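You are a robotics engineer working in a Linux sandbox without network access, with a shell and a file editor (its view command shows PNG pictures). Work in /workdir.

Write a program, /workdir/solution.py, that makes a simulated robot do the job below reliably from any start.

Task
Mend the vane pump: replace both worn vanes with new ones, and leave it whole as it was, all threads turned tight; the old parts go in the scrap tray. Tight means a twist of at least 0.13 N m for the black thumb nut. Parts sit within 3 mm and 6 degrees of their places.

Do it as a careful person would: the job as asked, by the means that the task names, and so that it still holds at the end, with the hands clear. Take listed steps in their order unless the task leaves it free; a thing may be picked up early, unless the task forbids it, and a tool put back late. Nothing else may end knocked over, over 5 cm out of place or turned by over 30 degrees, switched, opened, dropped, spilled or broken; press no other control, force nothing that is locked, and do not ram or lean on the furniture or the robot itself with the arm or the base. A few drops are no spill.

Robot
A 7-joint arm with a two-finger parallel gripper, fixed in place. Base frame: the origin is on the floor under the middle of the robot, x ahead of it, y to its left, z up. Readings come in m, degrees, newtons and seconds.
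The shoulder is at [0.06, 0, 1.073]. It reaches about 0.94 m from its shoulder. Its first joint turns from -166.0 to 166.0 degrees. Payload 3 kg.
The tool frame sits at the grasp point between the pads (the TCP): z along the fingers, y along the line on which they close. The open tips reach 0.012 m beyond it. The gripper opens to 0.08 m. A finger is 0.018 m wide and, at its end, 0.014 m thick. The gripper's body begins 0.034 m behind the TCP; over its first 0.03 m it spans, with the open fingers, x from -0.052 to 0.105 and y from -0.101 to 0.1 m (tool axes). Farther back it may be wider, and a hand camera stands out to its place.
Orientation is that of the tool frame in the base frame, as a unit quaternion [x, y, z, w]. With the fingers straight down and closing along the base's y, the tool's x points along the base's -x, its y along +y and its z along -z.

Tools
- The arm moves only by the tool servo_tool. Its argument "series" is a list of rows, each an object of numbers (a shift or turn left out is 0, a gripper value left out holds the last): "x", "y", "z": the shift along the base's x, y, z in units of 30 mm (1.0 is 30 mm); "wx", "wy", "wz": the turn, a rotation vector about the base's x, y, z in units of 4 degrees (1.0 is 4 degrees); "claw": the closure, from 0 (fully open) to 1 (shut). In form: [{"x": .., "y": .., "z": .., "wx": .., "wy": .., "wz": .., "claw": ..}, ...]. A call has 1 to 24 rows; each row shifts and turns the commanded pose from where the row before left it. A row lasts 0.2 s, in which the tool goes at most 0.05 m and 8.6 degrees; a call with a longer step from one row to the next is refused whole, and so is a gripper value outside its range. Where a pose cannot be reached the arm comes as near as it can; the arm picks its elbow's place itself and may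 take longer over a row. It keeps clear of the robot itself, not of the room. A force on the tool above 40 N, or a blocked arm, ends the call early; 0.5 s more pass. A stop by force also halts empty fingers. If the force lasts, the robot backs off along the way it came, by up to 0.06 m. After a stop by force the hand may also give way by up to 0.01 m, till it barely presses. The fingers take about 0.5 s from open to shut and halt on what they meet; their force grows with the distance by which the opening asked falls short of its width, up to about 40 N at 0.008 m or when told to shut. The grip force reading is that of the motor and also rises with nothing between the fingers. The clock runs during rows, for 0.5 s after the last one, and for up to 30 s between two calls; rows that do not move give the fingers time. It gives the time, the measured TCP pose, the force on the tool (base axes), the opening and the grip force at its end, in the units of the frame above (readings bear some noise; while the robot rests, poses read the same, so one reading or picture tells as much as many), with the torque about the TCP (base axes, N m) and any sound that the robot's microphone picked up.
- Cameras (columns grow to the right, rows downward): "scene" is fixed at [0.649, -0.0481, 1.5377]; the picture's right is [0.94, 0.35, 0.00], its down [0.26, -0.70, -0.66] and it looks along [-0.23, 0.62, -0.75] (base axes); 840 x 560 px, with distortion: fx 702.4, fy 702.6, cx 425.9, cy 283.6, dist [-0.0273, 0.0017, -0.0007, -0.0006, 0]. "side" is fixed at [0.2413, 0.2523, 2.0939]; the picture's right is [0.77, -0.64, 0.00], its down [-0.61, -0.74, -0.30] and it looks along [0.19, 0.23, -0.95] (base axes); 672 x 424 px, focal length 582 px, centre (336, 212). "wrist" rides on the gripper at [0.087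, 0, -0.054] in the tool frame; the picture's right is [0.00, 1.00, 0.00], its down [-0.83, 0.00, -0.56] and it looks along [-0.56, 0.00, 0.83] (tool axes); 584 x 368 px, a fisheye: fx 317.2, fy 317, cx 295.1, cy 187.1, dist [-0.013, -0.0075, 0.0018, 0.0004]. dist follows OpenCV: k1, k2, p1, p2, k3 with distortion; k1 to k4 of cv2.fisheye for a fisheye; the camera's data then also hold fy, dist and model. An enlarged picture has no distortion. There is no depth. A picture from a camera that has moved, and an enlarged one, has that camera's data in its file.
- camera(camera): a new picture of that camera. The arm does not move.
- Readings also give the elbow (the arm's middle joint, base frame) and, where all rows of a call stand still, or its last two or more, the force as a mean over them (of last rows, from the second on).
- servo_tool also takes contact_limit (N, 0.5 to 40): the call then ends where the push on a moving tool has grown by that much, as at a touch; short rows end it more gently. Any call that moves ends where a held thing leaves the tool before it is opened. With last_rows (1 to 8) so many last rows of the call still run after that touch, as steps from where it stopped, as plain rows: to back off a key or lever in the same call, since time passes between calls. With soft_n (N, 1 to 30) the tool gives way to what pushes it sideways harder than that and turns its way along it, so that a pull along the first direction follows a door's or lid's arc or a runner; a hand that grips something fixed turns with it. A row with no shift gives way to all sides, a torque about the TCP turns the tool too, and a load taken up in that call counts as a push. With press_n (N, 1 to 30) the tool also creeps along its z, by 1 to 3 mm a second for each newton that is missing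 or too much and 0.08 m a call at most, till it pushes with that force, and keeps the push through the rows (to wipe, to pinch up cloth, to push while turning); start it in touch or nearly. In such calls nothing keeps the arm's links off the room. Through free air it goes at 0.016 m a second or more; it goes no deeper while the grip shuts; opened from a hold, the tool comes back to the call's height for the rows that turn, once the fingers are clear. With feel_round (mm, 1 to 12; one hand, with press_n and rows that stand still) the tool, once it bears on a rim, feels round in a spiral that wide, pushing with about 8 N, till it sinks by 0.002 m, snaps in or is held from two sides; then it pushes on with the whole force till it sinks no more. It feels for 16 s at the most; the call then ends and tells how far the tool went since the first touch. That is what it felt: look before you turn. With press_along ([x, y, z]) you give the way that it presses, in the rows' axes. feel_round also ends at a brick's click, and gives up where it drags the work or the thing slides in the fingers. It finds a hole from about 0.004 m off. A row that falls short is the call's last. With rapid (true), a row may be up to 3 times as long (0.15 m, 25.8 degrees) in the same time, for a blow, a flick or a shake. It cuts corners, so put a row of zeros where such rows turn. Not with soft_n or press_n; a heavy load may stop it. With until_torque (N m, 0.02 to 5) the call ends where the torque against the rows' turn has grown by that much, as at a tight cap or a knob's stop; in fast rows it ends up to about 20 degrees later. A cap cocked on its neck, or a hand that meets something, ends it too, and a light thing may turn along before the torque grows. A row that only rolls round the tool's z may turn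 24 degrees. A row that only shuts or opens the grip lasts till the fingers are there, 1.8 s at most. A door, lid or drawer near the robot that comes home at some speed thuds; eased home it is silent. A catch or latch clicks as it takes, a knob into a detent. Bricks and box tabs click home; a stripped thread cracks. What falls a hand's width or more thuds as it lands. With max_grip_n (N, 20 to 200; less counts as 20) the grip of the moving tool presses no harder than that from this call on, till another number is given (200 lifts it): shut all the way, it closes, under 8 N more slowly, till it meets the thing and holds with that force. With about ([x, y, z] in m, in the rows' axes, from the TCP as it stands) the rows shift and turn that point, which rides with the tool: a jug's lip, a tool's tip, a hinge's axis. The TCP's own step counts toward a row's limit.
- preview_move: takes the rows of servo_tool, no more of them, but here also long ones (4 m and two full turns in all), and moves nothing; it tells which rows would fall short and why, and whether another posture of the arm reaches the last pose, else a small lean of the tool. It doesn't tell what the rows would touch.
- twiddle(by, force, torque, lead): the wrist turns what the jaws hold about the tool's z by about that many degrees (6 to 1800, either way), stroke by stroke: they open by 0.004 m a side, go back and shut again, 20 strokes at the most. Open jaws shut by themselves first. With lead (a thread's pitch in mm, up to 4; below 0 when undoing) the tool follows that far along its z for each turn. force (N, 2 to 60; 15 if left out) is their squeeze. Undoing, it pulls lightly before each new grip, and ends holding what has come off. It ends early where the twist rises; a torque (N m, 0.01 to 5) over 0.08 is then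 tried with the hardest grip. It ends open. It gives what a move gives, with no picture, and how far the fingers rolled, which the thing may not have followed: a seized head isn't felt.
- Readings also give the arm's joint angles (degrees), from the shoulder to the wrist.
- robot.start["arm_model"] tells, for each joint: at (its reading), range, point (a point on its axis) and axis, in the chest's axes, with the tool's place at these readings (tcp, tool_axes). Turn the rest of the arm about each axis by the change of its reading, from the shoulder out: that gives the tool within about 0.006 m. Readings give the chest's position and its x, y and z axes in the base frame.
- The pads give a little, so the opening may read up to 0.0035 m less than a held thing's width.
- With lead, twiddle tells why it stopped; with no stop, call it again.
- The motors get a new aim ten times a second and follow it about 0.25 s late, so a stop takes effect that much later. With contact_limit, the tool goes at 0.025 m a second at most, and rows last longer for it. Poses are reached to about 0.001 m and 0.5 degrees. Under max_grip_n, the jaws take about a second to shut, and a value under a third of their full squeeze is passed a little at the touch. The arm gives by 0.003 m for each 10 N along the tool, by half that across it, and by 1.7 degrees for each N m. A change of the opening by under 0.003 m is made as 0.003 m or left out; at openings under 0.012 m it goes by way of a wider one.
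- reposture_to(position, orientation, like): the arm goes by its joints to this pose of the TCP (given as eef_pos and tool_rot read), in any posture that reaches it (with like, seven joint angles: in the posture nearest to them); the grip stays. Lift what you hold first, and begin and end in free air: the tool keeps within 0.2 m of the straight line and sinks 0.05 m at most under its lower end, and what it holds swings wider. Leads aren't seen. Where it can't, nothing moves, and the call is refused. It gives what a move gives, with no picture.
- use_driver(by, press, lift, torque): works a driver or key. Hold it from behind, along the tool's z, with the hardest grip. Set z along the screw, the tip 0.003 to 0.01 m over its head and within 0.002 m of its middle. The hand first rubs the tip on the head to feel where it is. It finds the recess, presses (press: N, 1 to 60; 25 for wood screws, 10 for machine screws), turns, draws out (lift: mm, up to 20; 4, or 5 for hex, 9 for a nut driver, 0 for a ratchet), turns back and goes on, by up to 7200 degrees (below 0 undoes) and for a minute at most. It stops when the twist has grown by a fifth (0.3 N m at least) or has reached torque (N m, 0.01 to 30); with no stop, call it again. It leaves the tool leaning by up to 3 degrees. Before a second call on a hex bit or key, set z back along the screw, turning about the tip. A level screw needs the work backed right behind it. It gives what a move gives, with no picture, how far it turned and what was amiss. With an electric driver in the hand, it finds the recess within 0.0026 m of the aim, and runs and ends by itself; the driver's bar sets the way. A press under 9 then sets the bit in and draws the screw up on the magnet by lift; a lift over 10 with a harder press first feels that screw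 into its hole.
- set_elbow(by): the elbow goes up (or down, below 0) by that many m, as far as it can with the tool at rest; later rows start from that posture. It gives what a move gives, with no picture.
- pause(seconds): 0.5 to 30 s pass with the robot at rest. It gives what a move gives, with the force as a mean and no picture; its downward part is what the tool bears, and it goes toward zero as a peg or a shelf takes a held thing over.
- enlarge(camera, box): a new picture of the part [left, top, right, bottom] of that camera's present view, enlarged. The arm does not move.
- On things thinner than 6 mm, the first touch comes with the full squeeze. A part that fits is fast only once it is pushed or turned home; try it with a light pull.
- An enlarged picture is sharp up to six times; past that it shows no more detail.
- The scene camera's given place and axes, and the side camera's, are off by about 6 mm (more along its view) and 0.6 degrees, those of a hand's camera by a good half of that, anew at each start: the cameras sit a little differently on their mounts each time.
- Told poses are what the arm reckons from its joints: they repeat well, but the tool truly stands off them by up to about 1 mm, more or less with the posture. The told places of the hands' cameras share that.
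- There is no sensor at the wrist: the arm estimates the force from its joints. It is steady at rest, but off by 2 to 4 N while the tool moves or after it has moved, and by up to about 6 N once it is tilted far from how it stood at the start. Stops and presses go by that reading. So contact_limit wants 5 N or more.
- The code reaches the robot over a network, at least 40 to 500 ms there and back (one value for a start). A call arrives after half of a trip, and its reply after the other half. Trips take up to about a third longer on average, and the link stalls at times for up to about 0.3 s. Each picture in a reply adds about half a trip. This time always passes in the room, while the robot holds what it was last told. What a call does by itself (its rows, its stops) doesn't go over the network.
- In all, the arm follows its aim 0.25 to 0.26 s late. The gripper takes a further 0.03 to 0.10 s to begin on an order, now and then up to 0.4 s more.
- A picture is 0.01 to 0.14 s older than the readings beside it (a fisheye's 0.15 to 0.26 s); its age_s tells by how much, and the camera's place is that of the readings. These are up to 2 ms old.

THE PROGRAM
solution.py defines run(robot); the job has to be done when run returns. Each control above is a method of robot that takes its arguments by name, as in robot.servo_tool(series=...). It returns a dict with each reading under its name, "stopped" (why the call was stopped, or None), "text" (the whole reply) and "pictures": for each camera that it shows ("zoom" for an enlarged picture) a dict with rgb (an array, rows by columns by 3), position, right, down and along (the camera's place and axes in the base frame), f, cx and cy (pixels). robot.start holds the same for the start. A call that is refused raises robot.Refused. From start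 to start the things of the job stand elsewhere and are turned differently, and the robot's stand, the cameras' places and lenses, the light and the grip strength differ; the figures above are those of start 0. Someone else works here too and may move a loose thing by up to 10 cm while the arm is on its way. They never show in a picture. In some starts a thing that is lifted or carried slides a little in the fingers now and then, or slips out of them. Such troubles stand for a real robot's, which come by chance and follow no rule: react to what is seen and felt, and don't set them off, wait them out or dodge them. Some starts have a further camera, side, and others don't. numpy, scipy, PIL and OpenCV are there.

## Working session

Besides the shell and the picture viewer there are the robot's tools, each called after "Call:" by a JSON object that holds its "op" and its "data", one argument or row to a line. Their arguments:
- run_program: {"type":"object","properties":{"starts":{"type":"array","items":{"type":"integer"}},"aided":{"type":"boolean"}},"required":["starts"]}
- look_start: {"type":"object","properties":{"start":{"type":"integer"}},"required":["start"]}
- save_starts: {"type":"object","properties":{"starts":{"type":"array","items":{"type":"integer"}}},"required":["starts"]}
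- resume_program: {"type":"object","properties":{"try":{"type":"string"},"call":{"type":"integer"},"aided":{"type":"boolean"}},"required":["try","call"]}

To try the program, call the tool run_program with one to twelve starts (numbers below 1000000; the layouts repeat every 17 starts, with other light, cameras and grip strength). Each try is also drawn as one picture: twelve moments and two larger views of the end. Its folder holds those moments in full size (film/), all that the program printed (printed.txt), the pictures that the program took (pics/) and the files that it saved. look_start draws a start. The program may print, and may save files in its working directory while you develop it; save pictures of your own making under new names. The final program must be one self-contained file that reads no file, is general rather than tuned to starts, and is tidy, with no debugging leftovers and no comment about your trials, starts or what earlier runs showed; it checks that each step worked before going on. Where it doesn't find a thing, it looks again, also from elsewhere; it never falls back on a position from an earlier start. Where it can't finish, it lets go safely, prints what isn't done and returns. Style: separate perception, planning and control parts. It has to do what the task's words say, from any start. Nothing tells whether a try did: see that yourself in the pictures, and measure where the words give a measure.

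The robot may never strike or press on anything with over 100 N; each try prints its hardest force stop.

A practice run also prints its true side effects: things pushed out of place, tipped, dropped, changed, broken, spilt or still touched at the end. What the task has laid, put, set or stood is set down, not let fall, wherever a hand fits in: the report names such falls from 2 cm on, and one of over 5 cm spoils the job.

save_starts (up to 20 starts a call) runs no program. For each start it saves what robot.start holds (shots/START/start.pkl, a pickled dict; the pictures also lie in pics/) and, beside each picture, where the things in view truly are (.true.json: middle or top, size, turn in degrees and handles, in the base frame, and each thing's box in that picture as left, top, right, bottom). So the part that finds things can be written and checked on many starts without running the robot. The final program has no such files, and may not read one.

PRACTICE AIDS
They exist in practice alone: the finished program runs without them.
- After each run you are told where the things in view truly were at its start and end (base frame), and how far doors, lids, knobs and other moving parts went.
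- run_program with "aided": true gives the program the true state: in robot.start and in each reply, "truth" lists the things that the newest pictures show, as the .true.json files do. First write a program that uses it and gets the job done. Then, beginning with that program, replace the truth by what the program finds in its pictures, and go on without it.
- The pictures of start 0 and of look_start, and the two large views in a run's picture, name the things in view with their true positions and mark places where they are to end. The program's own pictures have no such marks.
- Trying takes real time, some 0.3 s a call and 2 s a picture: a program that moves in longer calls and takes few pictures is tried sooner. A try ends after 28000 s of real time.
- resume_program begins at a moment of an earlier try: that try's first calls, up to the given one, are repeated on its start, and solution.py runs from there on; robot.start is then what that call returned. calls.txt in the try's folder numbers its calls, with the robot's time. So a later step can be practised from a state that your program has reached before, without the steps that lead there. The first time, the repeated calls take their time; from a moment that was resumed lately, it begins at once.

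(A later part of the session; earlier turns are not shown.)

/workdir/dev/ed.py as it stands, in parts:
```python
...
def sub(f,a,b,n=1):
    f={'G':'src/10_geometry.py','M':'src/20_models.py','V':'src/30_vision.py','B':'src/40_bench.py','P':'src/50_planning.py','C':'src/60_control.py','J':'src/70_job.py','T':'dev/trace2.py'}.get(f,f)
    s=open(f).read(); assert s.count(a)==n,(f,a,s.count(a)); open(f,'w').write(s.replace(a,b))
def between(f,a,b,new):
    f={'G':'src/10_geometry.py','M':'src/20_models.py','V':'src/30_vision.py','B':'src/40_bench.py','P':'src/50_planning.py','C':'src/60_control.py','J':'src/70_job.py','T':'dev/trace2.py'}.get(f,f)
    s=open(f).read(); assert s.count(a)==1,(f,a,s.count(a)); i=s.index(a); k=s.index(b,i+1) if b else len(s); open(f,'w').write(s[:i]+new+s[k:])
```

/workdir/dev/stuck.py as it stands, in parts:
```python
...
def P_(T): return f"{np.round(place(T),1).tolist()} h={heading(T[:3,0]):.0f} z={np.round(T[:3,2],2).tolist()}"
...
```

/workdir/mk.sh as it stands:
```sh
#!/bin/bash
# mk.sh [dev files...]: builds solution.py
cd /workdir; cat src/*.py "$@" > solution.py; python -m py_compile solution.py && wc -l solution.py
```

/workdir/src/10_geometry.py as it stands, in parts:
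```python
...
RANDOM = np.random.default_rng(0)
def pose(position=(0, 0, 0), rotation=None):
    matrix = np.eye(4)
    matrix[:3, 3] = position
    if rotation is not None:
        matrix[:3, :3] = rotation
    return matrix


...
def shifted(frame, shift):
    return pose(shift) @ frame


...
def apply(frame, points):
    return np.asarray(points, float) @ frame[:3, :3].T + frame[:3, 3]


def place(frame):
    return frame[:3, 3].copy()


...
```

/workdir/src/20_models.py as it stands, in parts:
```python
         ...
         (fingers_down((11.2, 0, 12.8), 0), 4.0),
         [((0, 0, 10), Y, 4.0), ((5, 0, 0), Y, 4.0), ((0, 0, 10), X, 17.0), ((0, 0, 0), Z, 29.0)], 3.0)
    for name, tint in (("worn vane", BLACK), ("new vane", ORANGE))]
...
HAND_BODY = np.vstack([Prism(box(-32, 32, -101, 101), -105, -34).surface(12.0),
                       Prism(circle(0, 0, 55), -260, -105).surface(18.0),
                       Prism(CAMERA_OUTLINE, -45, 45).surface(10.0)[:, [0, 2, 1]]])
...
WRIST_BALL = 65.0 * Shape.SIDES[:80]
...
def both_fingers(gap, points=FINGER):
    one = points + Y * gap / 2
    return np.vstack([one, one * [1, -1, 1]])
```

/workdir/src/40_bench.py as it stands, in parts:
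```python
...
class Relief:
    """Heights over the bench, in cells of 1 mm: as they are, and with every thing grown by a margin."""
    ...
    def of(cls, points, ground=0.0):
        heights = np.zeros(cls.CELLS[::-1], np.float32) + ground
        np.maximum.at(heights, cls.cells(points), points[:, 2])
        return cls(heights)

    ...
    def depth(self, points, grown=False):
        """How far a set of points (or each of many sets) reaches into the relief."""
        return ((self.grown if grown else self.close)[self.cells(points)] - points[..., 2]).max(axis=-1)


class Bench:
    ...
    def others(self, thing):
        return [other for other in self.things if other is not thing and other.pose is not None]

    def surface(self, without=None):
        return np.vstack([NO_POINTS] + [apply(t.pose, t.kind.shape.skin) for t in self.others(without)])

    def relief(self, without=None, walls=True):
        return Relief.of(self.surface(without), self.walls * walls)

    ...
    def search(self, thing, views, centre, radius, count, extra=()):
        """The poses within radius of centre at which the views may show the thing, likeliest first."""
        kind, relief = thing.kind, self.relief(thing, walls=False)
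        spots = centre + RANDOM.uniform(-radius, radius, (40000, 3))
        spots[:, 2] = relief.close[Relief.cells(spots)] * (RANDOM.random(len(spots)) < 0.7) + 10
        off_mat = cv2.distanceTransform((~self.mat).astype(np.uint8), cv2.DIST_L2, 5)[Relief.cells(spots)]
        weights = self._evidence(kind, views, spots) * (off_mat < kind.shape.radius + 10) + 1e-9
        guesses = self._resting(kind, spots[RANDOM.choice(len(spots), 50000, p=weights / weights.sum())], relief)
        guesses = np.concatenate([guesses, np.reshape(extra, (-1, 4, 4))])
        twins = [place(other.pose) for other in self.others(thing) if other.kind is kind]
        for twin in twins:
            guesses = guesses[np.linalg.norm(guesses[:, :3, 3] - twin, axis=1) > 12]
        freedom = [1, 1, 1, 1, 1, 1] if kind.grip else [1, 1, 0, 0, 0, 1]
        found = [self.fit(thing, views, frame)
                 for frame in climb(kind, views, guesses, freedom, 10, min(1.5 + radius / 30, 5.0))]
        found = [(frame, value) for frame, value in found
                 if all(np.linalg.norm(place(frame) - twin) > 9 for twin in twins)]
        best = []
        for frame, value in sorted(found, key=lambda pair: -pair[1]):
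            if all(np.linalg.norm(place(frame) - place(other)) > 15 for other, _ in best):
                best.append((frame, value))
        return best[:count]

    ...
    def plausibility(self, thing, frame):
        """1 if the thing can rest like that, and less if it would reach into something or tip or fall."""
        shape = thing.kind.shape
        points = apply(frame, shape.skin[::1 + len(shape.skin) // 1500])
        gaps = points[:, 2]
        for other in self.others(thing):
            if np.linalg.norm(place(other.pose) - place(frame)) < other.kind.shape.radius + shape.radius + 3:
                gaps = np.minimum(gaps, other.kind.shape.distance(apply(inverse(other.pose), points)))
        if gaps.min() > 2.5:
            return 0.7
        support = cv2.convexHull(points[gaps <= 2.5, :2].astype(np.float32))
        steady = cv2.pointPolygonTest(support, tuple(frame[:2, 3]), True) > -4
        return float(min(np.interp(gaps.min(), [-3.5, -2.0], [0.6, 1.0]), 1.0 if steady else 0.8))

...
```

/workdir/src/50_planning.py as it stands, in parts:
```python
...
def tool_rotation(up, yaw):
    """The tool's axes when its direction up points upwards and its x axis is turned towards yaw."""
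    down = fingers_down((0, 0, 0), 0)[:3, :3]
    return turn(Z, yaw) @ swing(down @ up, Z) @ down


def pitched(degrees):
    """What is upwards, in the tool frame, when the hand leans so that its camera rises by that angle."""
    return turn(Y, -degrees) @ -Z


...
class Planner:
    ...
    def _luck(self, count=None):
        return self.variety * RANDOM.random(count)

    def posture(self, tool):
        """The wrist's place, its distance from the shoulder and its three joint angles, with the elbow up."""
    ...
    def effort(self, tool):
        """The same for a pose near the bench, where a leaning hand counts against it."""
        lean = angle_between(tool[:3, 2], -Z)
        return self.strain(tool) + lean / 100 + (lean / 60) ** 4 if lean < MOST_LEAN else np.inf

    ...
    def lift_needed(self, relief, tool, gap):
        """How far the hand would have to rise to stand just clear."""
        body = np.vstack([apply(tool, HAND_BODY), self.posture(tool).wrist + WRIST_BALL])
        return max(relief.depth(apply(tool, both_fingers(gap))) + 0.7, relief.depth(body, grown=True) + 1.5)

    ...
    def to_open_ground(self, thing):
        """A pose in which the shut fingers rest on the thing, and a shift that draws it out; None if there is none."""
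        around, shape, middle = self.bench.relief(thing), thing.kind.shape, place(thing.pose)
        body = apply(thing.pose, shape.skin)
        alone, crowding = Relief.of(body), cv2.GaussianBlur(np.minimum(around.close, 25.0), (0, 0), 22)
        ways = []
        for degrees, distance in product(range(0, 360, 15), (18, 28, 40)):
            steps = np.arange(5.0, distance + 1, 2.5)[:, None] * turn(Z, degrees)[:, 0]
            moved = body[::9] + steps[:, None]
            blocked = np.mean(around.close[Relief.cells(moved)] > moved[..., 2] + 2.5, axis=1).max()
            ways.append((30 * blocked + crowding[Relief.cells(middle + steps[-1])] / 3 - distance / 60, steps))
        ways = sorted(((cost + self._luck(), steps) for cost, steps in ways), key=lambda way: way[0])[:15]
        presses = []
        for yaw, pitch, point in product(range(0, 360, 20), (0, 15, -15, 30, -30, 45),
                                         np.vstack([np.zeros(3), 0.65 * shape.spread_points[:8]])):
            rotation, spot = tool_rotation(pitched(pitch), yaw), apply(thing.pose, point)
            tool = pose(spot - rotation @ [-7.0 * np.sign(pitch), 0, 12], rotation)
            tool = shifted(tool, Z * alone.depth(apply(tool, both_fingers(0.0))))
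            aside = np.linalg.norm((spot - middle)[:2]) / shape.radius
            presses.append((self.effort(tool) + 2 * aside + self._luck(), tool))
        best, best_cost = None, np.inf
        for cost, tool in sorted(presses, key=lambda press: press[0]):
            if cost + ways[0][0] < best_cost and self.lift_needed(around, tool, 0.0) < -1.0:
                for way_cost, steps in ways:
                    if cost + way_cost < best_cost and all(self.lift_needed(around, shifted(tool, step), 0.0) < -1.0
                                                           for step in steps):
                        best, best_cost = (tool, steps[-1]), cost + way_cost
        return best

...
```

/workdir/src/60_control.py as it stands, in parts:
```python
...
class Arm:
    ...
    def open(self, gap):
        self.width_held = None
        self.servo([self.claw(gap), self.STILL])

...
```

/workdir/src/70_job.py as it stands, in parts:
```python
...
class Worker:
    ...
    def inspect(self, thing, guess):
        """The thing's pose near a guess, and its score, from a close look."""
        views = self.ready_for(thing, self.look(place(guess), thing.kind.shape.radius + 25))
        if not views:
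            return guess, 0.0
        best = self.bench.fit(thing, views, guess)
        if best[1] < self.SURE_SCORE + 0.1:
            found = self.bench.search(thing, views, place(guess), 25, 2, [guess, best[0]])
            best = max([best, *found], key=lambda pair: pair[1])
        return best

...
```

```bash
cd /workdir && cat dev/trace2.py dev/sab.py dev/stuck.py dev/brief.py dev/case.py dev/ed.py dev/leaf2.py dev/lib2.py
```

```text
# ---- development wrapper
import pickle as _pk, os as _os, sys as _sys, time as _time, traceback as _tb, functools as _ft
_J = [None]
def _p(T):
    if T is None: return None
    return f"{np.round(place(T),1).tolist()} h={heading(T[:3,0]):.0f} z={np.round(T[:3,2],2).tolist()}"
class _Trace:
    def __init__(s, robot):
        s.r = robot; s.start = robot.start; s.Refused = robot.Refused; s.last = robot.start; s.n = 0; s.tag = ''; s.k = 0; s.truth = None
        _os.makedirs('shots', exist_ok=True)
    def __getattr__(s, name):
        def call(**kw):
            o = getattr(s.r, name)(**kw); s.n += 1; j = _J[0]
            if 'eef_pos' in o:
                s.last = o
                extra = [l for l in o['text'].split('\n') if not l.startswith(('t:','chest','elbow','eef','tool_rot','contact_f','mean f','ft_t','stops so','finger_gap','grasp_f','joint'))]
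                opt = {k: v for k, v in kw.items() if k not in ('series', 'position', 'orientation', 'like')}
                T = inverse(j.arm.origin) @ pose(1e3*np.array(o['eef_pos']), Rotation.from_quat(o['tool_rot']).as_matrix())
                print(f"    #{s.n} {name[:6]}{len(kw.get('series',''))} t={o['t']} {_p(T)} F={o['contact_force']} T={o['ft_torque'][2]} gap={o['finger_gap']*1e3:.1f} q={[int(x) for x in o['joint angles']]}", opt or '', ' '.join(extra)[:200])
            for cam, pic in o.get('pictures', {}).items():
                p = dict(pic); p['rgb'] = cv2.imencode('.png', p['rgb'])[1]
                if o.get('truth') is not None: s.truth = o['truth']
                _pk.dump(dict(name=s.tag, pic=p, tool=j.arm.tool, gap=j.arm.gap, origin=j.arm.origin, error=j.arm.camera_error, truth=o.get('truth'), call=s.n, shoulder=j.arm.shoulder,
                              things=[(t.kind.name, t.pose) for t in j.bench.things], held=j.thing and (j.thing.kind.name, j.grasp.hold)), open(f'shots/{s.k:03d}.pkl', 'wb'))
                print(f"    #{s.n} picture {s.k} {s.tag} {kw}"); s.k += 1
            return o
        return call
def _truth(kind, T):
    j = _J[0]; L = [t for t in (j.arm.robot.truth or []) if kind.name in t['name']]
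    if not L or T is None: return ''
    P = [apply(inverse(j.arm.origin), 1e3*np.array(t.get('centre', t.get('top')))) for t in L]; i = int(np.argmin([np.linalg.norm(p - place(T)) for p in P]))
    return f"TRUE err {np.round(place(T)-P[i],1).tolist()} yaw {L[i]['yaw']-heading(j.arm.origin[:3,0]):.0f} tilt {L[i].get('tilt')}"
def _wrap(cls, name, before=None, after=None):
    f = getattr(cls, name)
    def g(s, *a, **k):
        if before: before(s, *a, **k)
        t = _time.process_time(); r = f(s, *a, **k)
        if after: after(s, r, _time.process_time() - t, *a, **k)
        return r
    setattr(cls, name, g)
def _tag(s, t): s.arm.robot.tag = t
_wrap(Job, 'achieve', lambda s, n, *a: print(f" STEP {n} t={s.arm.reply['t']} #{s.arm.robot.n}"))
_wrap(Worker, 'find_pump', lambda s: _tag(s, 'pump'), lambda s, r, t: print('  ORIGIN', np.round(place(s.arm.origin) @ turn(Z, -45), 2), round(heading(s.arm.origin[:3, 0]), 2), 'camera', *difference(s.arm.camera_error, np.eye(4))))
_wrap(Worker, 'feel_baffle_height', None, lambda s, r, t: print('  EXCESS', r))
_wrap(Worker, 'survey', lambda s: _tag(s, 'survey'))
_wrap(Worker, 'locate', lambda s, th, *a: _tag(s, 'find ' + th.kind.name))
_wrap(Worker, 'inspect', lambda s, th, g: _tag(s, 'inspect ' + th.kind.name), lambda s, r, t, th, g: (print(f"  INSPECT {th.kind.name} {r[1]:.2f} {_p(r[0])} {_truth(th.kind, r[0])} cpu {t:.1f} pic {s.arm.robot.k-1}"), _tag(s, 'find ' + th.kind.name)))
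_wrap(Bench, 'search', None, lambda s, r, t, th, v, c, rad, *a: print(f"  SEARCH {th.kind.name} r{rad} {[(np.round(place(f)).tolist(), round(x, 2)) for f, x in r]} cpu {t:.1f} pic {_J[0].arm.robot.k-1}"))
_wrap(Worker, 'pick', lambda s, th, g: print(f"  PICK {th.kind.name} {_p(g.tool)} w={g.width} o={g.opening} back={g.back} cost={g.cost:.1f} fit={g.fitting}"))
_wrap(Worker, 'drag', lambda s, th, T, d: print(f"  DRAG {th.kind.name} {_p(T)} by {np.round(d).tolist()}"))
_wrap(Worker, 'put', lambda s, T: print(f"  PUT {_p(T)} thing {_p(T @ s.grasp.hold)}"))
_wrap(Worker, 'release', lambda s: print(f"  RELEASE {_p(s.arm.tool @ s.grasp.hold)}"))
_wrap(Arm, 'feel_round', lambda s, *a: print(f"  FEEL from {_p(s.tool)}"), lambda s, r, t, *a: print(f"  FEEL to {_p(s.tool)}"))
for _n in ('to_mat', 'to_tray'): _wrap(Planner, _n, None, lambda s, r, t, *a, n=_n: t > 3 and print(f'  SLOW {n} {t:.1f}'))
def run(robot):
    np.set_printoptions(suppress=True, linewidth=200, precision=2)
    out = _sys.stdout; _sys.stdout = open('log.txt', 'w', buffering=1)
    try:
        _J[0] = j = Job(_Trace(robot)); globals().get('_main', Job.run)(j)
    except Exception: print('CRASH', _tb.format_exc().replace('\n', '\n ')); 
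    finally:
        _sys.stdout.close(); _sys.stdout = out
        print(''.join([l[:110].rstrip() + '\n' for l in open('log.txt') if l[:1] not in ' #'][-3:]), end='')

# ---- development: lets things fall on purpose to practise the recovery
def _main(j):
    rnd = np.random.default_rng(int(abs(j.arm.robot.start['pictures']['scene']['rgb'].astype(int).sum()) % 100000))
    servo, count = Arm.servo, [0]
    def sab(s, rows, **o):
        if s.width_held and not o and len(rows) > 7 and count[0] < 7 and j.thing is not None:
            p = {'thumb nut': .45, 'new vane': .4, 'worn vane': .4}.get(j.thing.kind.name, .2)
            if rnd.random() < p:
                count[0] += 1; k = int(rnd.integers(1, min(len(rows), 22) - 1))
                rr = [dict(r) for r in rows[:k + 2]]
                rr[k].update(s.claw(min(80, s.width_held + 14)))
                print(f"  SABOTAGE {j.thing.kind.name} row {k}/{len(rows)}")
                s._read(s.robot.servo_tool(series=rr))
                s.width_held = None
                raise Trouble("it slipped out of the fingers")
        return servo(s, rows, **o)
    Arm.servo = sab
    j.run()
# replays the stuck cases: perception and planning
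import sys; A=sys.argv[1:]; sys.argv=['x']; __name__='x'
exec(open('/workdir/dev/case.py').read())
def P_(T): return f"{np.round(place(T),1).tolist()} h={heading(T[:3,0]):.0f} z={np.round(T[:3,2],2).tolist()}"
for a in A:
    run,k=a.split(':'); k=int(k); L=load(run,'.',[k-1,k]); e=L[-1]; b=bench_of(e); name=e['name'].replace('inspect ','')
    sv=load(run,'survey')[-3:]; vs=[mk(x) for x in sv]; b0=bench_of(load(run,'.',[sv[-1]['k']+5])[0])
    for v in vs: v.hide_behind(np.vstack([b0.surface(),v.fingers]))
    b0.map_ground(vs,e['shoulder']); b.mat,b.walls=b0.mat,b0.walls
    views=[mk(x) for x in L]; c=np.mean([v.on_level(v.centre*0+v.size/2,15) for v in views],axis=0)
    th=min([t for t in b.things if t.kind.name==name],key=lambda t:np.linalg.norm(place(t.pose)-c)) if 1 else None
    for v in views: v.hide_behind(np.vstack([b.surface(th),v.fingers]))
    t=time.time(); best=b.fit(th,views,th.pose); found=b.search(th,views,place(th.pose),25,3,[th.pose,best[0]])
    print(a,name,'fit',P_(best[0]),round(best[1],2),'| search',[(P_(f),round(x,2)) for f,x in found],f'{time.time()-t:.1f}s')
    th.pose=max([best,*found],key=lambda p:p[1])[0]; pl=Planner(b,e['shoulder'])
    t=time.time(); plan=pl.to_mat(th); print('   to_mat',plan and (P_(plan[0].tool),plan[0].width,P_(plan[1])),f'{time.time()-t:.1f}s')
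    t=time.time(); plan=pl.to_open_ground(th); print('   drag',plan and (P_(plan[0]),np.round(plan[1])),f'{time.time()-t:.1f}s')
# brief.py run... : compact story of the steps that had trouble
import sys,re
def short(l):
    l=l.strip()
    l=re.sub(r' cpu [\d.]+','',l); l=l.replace('Trouble in the step ','!').replace("-0.0,","0,").replace("0.0,","0,").replace(', ',',')
    if l.startswith('!'): return '! '+l.split("': ")[1]
    if l.startswith('INSPECT'):
        m=re.match(r'INSPECT (\w+ \w+) ([\d.]+) (\[.*?\]) h=\S+ z=(\[.*?\])(?: TRUE err (\[.*?\]))?.*pic (\d+)',l)
        err=max(abs(float(x)) for x in m[5][1:-1].split(',')) if m[5] else -1
        return f"I {m[2]} {[round(float(x)) for x in m[3][1:-1].split(',')]} z{m[4]} e{err:.0f} p{m[6]}".replace(', ',',')
    if l.startswith('PICK'):
        m=re.match(r'PICK (\w+ \w+) (\[.*?\]) h=(\S+) z=(\[.*?\]) w=(\S+) o=(\S+)',l); return f"PICK h{m[3]} z{m[4]} w{m[5]} o{m[6]}"
    if l.startswith('PUT'):
        m=re.match(r'PUT (\[.*?\]) h=(\S+) z=(\[.*?\]) thing (\[.*?\]) h=\S+ z=(\[.*?\])',l); return f"PUT z{m[3]} -> {[round(float(x)) for x in m[4][1:-1].split(',')]} z{m[5]}".replace(', ',',')
    if l.startswith(('SEARCH','RELEASE','FEEL','SLOW')): return None
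    return l[:100]
for run in sys.argv[1:]:
    txt=[l for l in open(f'/workdir/runs/{run}/log.txt') if not l.startswith('    ')]
    steps=[];
    for l in txt:
        if l.startswith(' STEP'): steps.append([])
        steps[-1].append(l)
    print('=====',run)
    for s in steps:
        k=[i for i,l in enumerate(s) if l.startswith(('Trouble','CRASH'))]
        if k:
            out=[x for x in map(short,s[k[0]+1:]) if x]
            print(s[0].strip()[5:],'| first:',short(s[k[0]])); print('   '+' | '.join(out[:int(26)]), '...' if len(out)>26 else '')
# case.py run:pic ... -> tmp/a.png : the pictures with the believed poses of the things drawn in
exec(open('/workdir/dev/lib2.py').read())
KINDS={k.name:k for k in (NUT,BAFFLE,COVER,RING,WORN_VANE,NEW_VANE,TRAY,RACK,BASE)}
def mk(e):
    v=View(e['pic'],inverse(e['origin'])@camera_pose(e['pic'])@e['error']); v.fingers=apply(e['tool'],both_fingers(e['gap'],FINGER_SKIN)); return v
def bench_of(e):
    b=Bench(); b.things=[Thing(KINDS[n],T) for n,T in e['things']]; return b
if __name__=='__main__':
    ims=[];names=[]
    for a in sys.argv[3:]:
        run,k=a.split(':'); e=load(run,'.',[int(k)])[0]; v=mk(e); name=e['name'].replace('inspect ','').replace('find ','')
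        ims.append(draw(e['pic']['rgb'],v,[(KINDS[n],T) for n,T in e['things'] if n==name and T is not None])); names.append(a)
    montage(ims,int(sys.argv[1]),int(sys.argv[2]),names)
import re
def sub(f,a,b,n=1):
    f={'G':'src/10_geometry.py','M':'src/20_models.py','V':'src/30_vision.py','B':'src/40_bench.py','P':'src/50_planning.py','C':'src/60_control.py','J':'src/70_job.py','T':'dev/trace2.py'}.get(f,f)
    s=open(f).read(); assert s.count(a)==n,(f,a,s.count(a)); open(f,'w').write(s.replace(a,b))
def between(f,a,b,new):
    f={'G':'src/10_geometry.py','M':'src/20_models.py','V':'src/30_vision.py','B':'src/40_bench.py','P':'src/50_planning.py','C':'src/60_control.py','J':'src/70_job.py','T':'dev/trace2.py'}.get(f,f)
    s=open(f).read(); assert s.count(a)==1,(f,a,s.count(a)); i=s.index(a); k=s.index(b,i+1) if b else len(s); open(f,'w').write(s[:i]+new+s[k:])
import sys; sys.path.insert(0,'/workdir/dev')
from shots import *
for run in sys.argv[1:]:
    last={}
    for e in load(run,'.'):
        for t in e['truth'] or []:
            if any(w in t['name'] for w in ('leaflet','motor','box','tray')):
                k=(t['name'],'top' in t); v=(t.get('centre',t.get('top')),t['yaw'])
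                if last.get(k)!=v: print(run,e['k'],e['call'],k[0],v)
                last[k]=v
import sys,pickle,json,glob,time
for f in sorted(glob.glob('/workdir/src/*.py')): exec(compile(open(f).read(),f,'exec'))
sys.path.insert(0,'/workdir/dev'); from shots import load,montage
np.set_printoptions(suppress=True,linewidth=200,precision=2)
U_=np.array([.70711,-.70711,0]); V_=np.array([.70711,.70711,0])
def true_pump(s):
    tj=json.load(open(f'/workdir/shots/{s%17}/pics/000_scene.true.json'))['things']
    c=np.array([t for t in tj if t['name']=='oil baffle'][0]['centre'])*1e3
    return flat(*(U_*round(c@U_/25)*25+V_*round(c@V_/25)*25+Z*740),-45)
def draw(rgb,view,items,scale=1):
    im=cv2.resize(np.ascontiguousarray(rgb[...,::-1]),None,fx=scale,fy=scale,interpolation=cv2.INTER_CUBIC)
    for k,(kind,T) in enumerate(items):
        L=inverse(view.frame)@T; p=apply(L,kind.shape.edges(place(inverse(L)))[:,:3]); p=p[view.visible(p)[2]]
        for q in view.project(p): cv2.circle(im,tuple(int(round(x)) for x in ((q+.5)*scale-.5)*8),8,[(0,0,255),(255,0,255),(0,255,0)][k%3],-1,cv2.LINE_AA,3)
    return im
```

```bash
cd /workdir && python dev/stuck.py 014_start50:32 && python dev/case.py 2 500 014_start50:31 014_start50:32
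```

```text
014_start50:32 worn vane fit [-89.6, 15.5, 2.0] h=21 z=[0.36, -0.93, -0.0] 0.86 | search [('[-89.6, 15.5, 2.0] h=21 z=[0.36, -0.93, -0.0]', 0.86)] 2.7s
   to_mat None 0.6s
   drag None 0.7s
```

View /workdir/tmp/a.png

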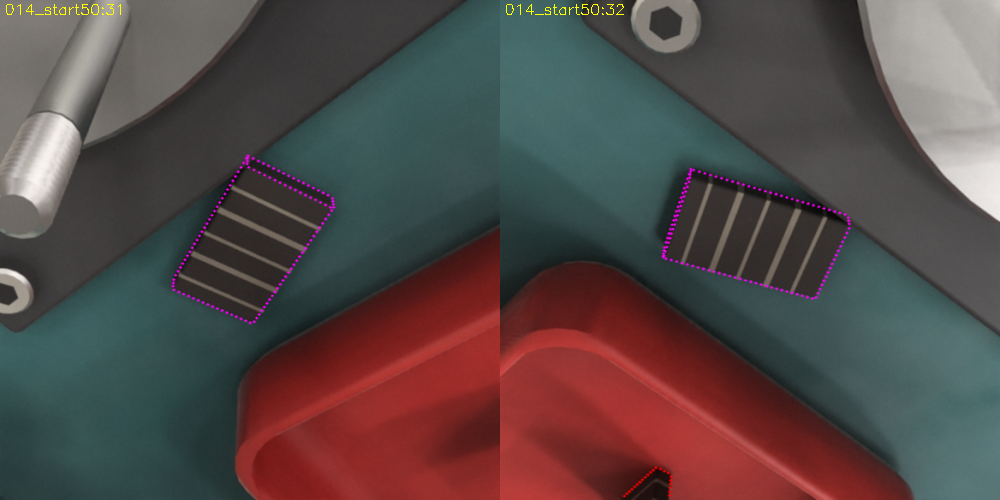

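```bash
cd /workdir && cat > /tmp/dbg.py <<'E'
import sys; sys.argv=['x','014_start50:32']
exec(open('/workdir/dev/stuck.py').read())
thing=th; self=pl
around, shape, middle = self.bench.relief(thing), thing.kind.shape, place(thing.pose)
body = apply(thing.pose, shape.skin); alone=Relief.of(body)
print([(t.kind.name,P_(t.pose)) for t in b.things], e['shoulder'])
rows=[]
for yaw, pitch, point in product(range(0, 360, 20), (0, 15, -15, 30, -30, 45), np.vstack([np.zeros(3), 0.65 * shape.spread_points[:8]])):
    rotation, spot = tool_rotation(pitched(pitch), yaw), apply(thing.pose, point)
    tool = pose(spot - rotation @ [-7.0 * np.sign(pitch), 0, 12], rotation)
    tool = shifted(tool, Z * alone.depth(apply(tool, both_fingers(0.0))))
    bodyp = np.vstack([apply(tool, HAND_BODY), self.posture(tool).wrist + WRIST_BALL])
    rows.append((self.lift_needed(around,tool,0.),around.depth(apply(tool, both_fingers(0))),around.depth(bodyp,True),self.effort(tool),yaw,pitch,*spot,tool[2,3]))
rows=np.array(rows); print(rows[np.argsort(rows[:,0])][:25])
E
python /tmp/dbg.py
```

```text
014_start50:32 worn vane fit [-89.6, 15.5, 2.0] h=21 z=[0.36, -0.93, -0.0] 0.86 | search [('[-89.6, 15.5, 2.0] h=21 z=[0.36, -0.93, -0.0]', 0.86)] 2.8s
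   to_mat None 0.6s
   drag None 0.8s
[('pump body', '[0.0, 0.0, 0.0] h=0 z=[0.0, 0.0, 1.0]'), ('scrap tray', '[-177.1, -4.4, 12.0] h=176 z=[0.0, -0.0, 1.0]'), ('vane rack', '[299.8, 69.0, 7.0] h=0 z=[0.0, -0.0, 1.0]'), ('thumb nut', '[155.0, -75.0, 11.7] h=0 z=[-0.0, -0.01, 1.0]'), ('thumb nut', '[-125.9, -113.7, 11.3] h=-30 z=[-0.0, 0.0, 1.0]'), ('stator ring', '[144.7, 95.5, 15.1] h=-60 z=[0.0, 0.0, 1.0]'), ('end cover', '[-205.6, -134.9, 9.2] h=0 z=[-0.0, -0.0, 1.0]'), ('oil baffle', '[235.0, -54.9, 7.0] h=-0 z=[-0.0, -0.0, 1.0]'), ('worn vane', '[-156.1, -8.0, 18.6] h=1 z=[0.0, -0.0, 1.0]'), ('worn vane', '[-89.6, 15.5, 2.0] h=21 z=[0.36, -0.93, -0.0]'), ('new vane', '[274.1, 69.2, 18.5] h=-3 z=[-0.0, 0.0, 1.0]'), ('new vane', '[326.0, 69.4, 18.2] h=-0 z=[-0.0, 0.0, -1.0]')] [  41.79 -581.34  332.88]
[[ -1.96  -2.66  -6.15    inf 180.   -15.   -91.22   4.72   0.7   17.92]
 [ -1.38  -2.08  -6.15    inf 160.   -15.   -91.22   4.72   0.7   17.92]
 [  1.99  -2.08   0.49    inf 180.   -15.   -87.35   9.47   3.3   17.92]
 [  2.28   0.88   0.78   0.36 320.    30.   -83.18  14.34   2.91  18.89]
 [  2.28  -0.25   0.78   0.36 320.    30.   -87.35   9.47   3.3   18.89]
 [  2.53   1.83  -6.49   0.36 300.    30.   -87.35   9.47   3.3   18.89]
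 [  2.61   1.83   1.11   0.36 320.    30.   -89.56  15.48   2.    18.89]
 [  2.7    2.     0.58   0.36 300.    30.   -85.65  20.66   2.91  18.89]
 [  2.7    2.    -6.49   0.36 300.    30.   -83.18  14.34   2.91  18.89]
 [  2.7    2.     0.44   0.36 300.    30.   -80.98   8.72   0.96  18.89]
 [  2.7    2.     0.78   0.36 320.    30.   -80.98   8.72   0.96  18.89]
 [  2.93  -1.37   1.43   0.36  20.    30.   -83.18  14.34   2.91  18.89]
 [  2.93  -0.25   1.43   0.36  20.    30.   -80.98   8.72   0.96  18.89]
 [  3.    -0.25   1.5    0.36  20.    30.   -89.56  15.48   2.    18.89]
 [  3.     0.88   1.5    0.38  40.    30.   -83.18  14.34   2.91  18.89]
 [  3.    -3.62   1.5    0.36  20.    30.   -87.35   9.47   3.3   18.89]
 [  3.     1.83   1.5    0.38  40.    30.   -87.35   9.47   3.3   18.89]
 [  3.     1.83   1.5    0.36  20.    30.   -91.22   4.72   0.7   18.89]
 [  3.     2.     1.5    0.39  40.    30.   -80.98   8.72   0.96  18.89]
 [  3.    -1.49   1.5     inf 200.   -15.   -89.56  15.48   2.    17.92]
 [  3.    -0.91   1.5     inf 200.   -15.   -87.35   9.47   3.3   17.92]
 [  3.    -2.08   1.5     inf 200.   -15.   -91.22   4.72   0.7   17.92]
 [  3.    -0.91   1.5     inf 160.   -15.   -87.35   9.47   3.3   17.92]
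 [  3.    -0.33   1.5     inf 180.   -15.   -80.98   8.72   0.96  17.92]
 [  3.     0.25   1.5     inf 160.   -15.   -83.18  14.34   2.91  17.92]]
```

```bash
cd /workdir && cat > /tmp/e.py <<'E'
exec(open('dev/ed.py').read())
sub('B','''        twins = [place(other.pose) for other in self.others(thing) if other.kind is kind]
        for twin in twins:
            guesses = guesses[np.linalg.norm(guesses[:, :3, 3] - twin, axis=1) > 12]
''','''        for twin in self.twins(thing):
            guesses = guesses[np.linalg.norm(guesses[:, :3, 3] - twin, axis=1) > 12]
''')
sub('B','''        found = [(frame, value) for frame, value in found
                 if all(np.linalg.norm(place(frame) - twin) > 9 for twin in twins)]
''','')
sub('B','''    def surface(self, without=None):''','''    def twins(self, thing):
        """The places of the other things of its kind."""
        return [place(other.pose) for other in self.others(thing) if other.kind is thing.kind]

    def surface(self, without=None):''')
sub('B','''        shape = thing.kind.shape
        points = apply(frame, shape.skin[::1''','''        if any(np.linalg.norm(place(frame) - twin) < 9 for twin in self.twins(thing)):
            return 0.0
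        shape = thing.kind.shape
        points = apply(frame, shape.skin[::1''')
sub('J','if best[1] < self.SURE_SCORE + 0.1:','if best[1] < self.SURE_SCORE + 0.1 or guess is not thing.pose:')
sub('M','''((0, 0, 10), X, 17.0), ((0, 0, 0), Z, 29.0)], 3.0)''','''((0, 0, 10), X, 17.0), ((0, 0, 0), Z, 29.0),
          ((7, 0, 0), Z, 29.0)], 3.0)''')
between('P','        presses = []\n','        best, best_cost = None, np.inf\n        for cost, tool in sorted(presses','''        presses, fingers = [], both_fingers(0.0)
        for _ in range(4000):
            rotation = tool_rotation(pitched(RANDOM.choice(np.arange(-36, 55, 6))), RANDOM.uniform(0, 360))
            tips, spot = fingers @ rotation.T, apply(thing.pose, RANDOM.choice(shape.inside))
            tool = pose(spot - tips[tips[:, 2] < tips[:, 2].min() + 0.5].mean(axis=0), rotation)
            tool = shifted(tool, Z * alone.depth(apply(tool, fingers)))
            aside = np.linalg.norm((spot - middle)[:2]) / shape.radius
            presses.append((self.effort(tool) + 2 * aside + self._luck(), tool))
''')
sub('P','''            if cost + ways[0][0] < best_cost and self.lift_needed(around, tool, 0.0) < -1.0:
                for way_cost, steps in ways:
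                    if cost + way_cost < best_cost and all(self.lift_needed(around, shifted(tool, step), 0.0) < -1.0
''','''            if cost + ways[0][0] < best_cost and self.lift_needed(around, tool, 0.0) < -0.5:
                for way_cost, steps in ways:
                    if cost + way_cost < best_cost and all(self.lift_needed(around, shifted(tool, step), 0.0) < -0.5
''')
E
python /tmp/e.py && python dev/stuck.py 014_start39:20 014_start40:52 014_start47:56 014_start48:80 014_start50:32 014_start36:22
```

```text
014_start39:20 oil baffle fit [91.2, -71.1, 12.7] h=90 z=[-0.25, -0.01, -0.97] 0.86 | search [('[91.1, -71.2, 12.4] h=90 z=[-0.23, 0.0, -0.97]', 0.86)] 3.4s
   to_mat None 0.5s
   drag ('[89.7, -71.3, 25.2] h=-59 z=[0.16, -0.26, -0.95]', array([ 35., -20.,   0.])) 1.9s
014_start40:52 new vane fit [-86.9, -0.9, 6.8] h=-51 z=[0.72, 0.67, 0.17] 0.78 | search [('[-86.5, -0.7, 5.0] h=-48 z=[0.71, 0.68, 0.16]', 0.91)] 2.5s
   to_mat None 1.0s
   drag ('[-82.9, -2.4, 24.7] h=-44 z=[0.36, -0.35, -0.87]', array([-40.,   0.,   0.])) 2.0s
014_start47:56 worn vane fit [-54.2, 35.7, 14.1] h=28 z=[0.38, -0.86, 0.33] 0.71 | search [('[-54.2, 35.7, 14.1] h=28 z=[0.38, -0.86, 0.33]', 0.7), ('[-41.9, 47.7, 20.7] h=-21 z=[-0.47, -0.53, 0.7]', 0.56)] 2.6s
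   to_mat None 0.7s
   drag ('[-47.7, 34.5, 33.6] h=-13 z=[0.3, -0.07, -0.95]', array([-40.,   0.,   0.])) 2.0s
014_start48:80 new vane fit [18.5, 5.3, 18.6] h=65 z=[0.91, -0.42, 0.0] 0.82 | search [('[18.5, 5.3, 18.5] h=65 z=[-0.91, 0.42, -0.0]', 0.84)] 2.4s
   to_mat None 0.9s
   drag ('[20.9, 14.3, 35.5] h=-111 z=[-0.24, -0.63, -0.74]', array([20., 35.,  0.])) 2.6s
014_start50:32 worn vane fit [-89.6, 15.5, 2.0] h=21 z=[0.36, -0.93, -0.0] 0.86 | search [('[-89.6, 15.5, 2.0] h=21 z=[0.36, -0.93, -0.0]', 0.86)] 2.4s
   to_mat None 1.0s
   drag ('[-90.8, 10.3, 18.6] h=19 z=[0.38, 0.13, -0.91]', array([ -0., -40.,   0.])) 2.7s
014_start36:22 end cover fit [62.9, -77.3, 6.8] h=-8 z=[0.04, 0.26, -0.96] 0.7 | search [('[62.6, -79.9, 16.4] h=-8 z=[-0.04, -0.27, 0.96]', 0.9)] 3.3s
   to_mat ('[61.0, -91.4, 29.9] h=-98 z=[-0.02, -0.18, -0.98]', 20.0, '[75.0, -162.6, 25.1] h=-90 z=[-0.0, -0.44, -0.9]') 0.9s
   drag ('[64.4, -81.2, 36.3] h=-118 z=[0.0, 0.0, -1.0]', array([ 10., -39.,   0.])) 1.9s
```

```bash
cd /workdir && ./mk.sh dev/trace2.py dev/sab.py
```

```text
1930 solution.py
```

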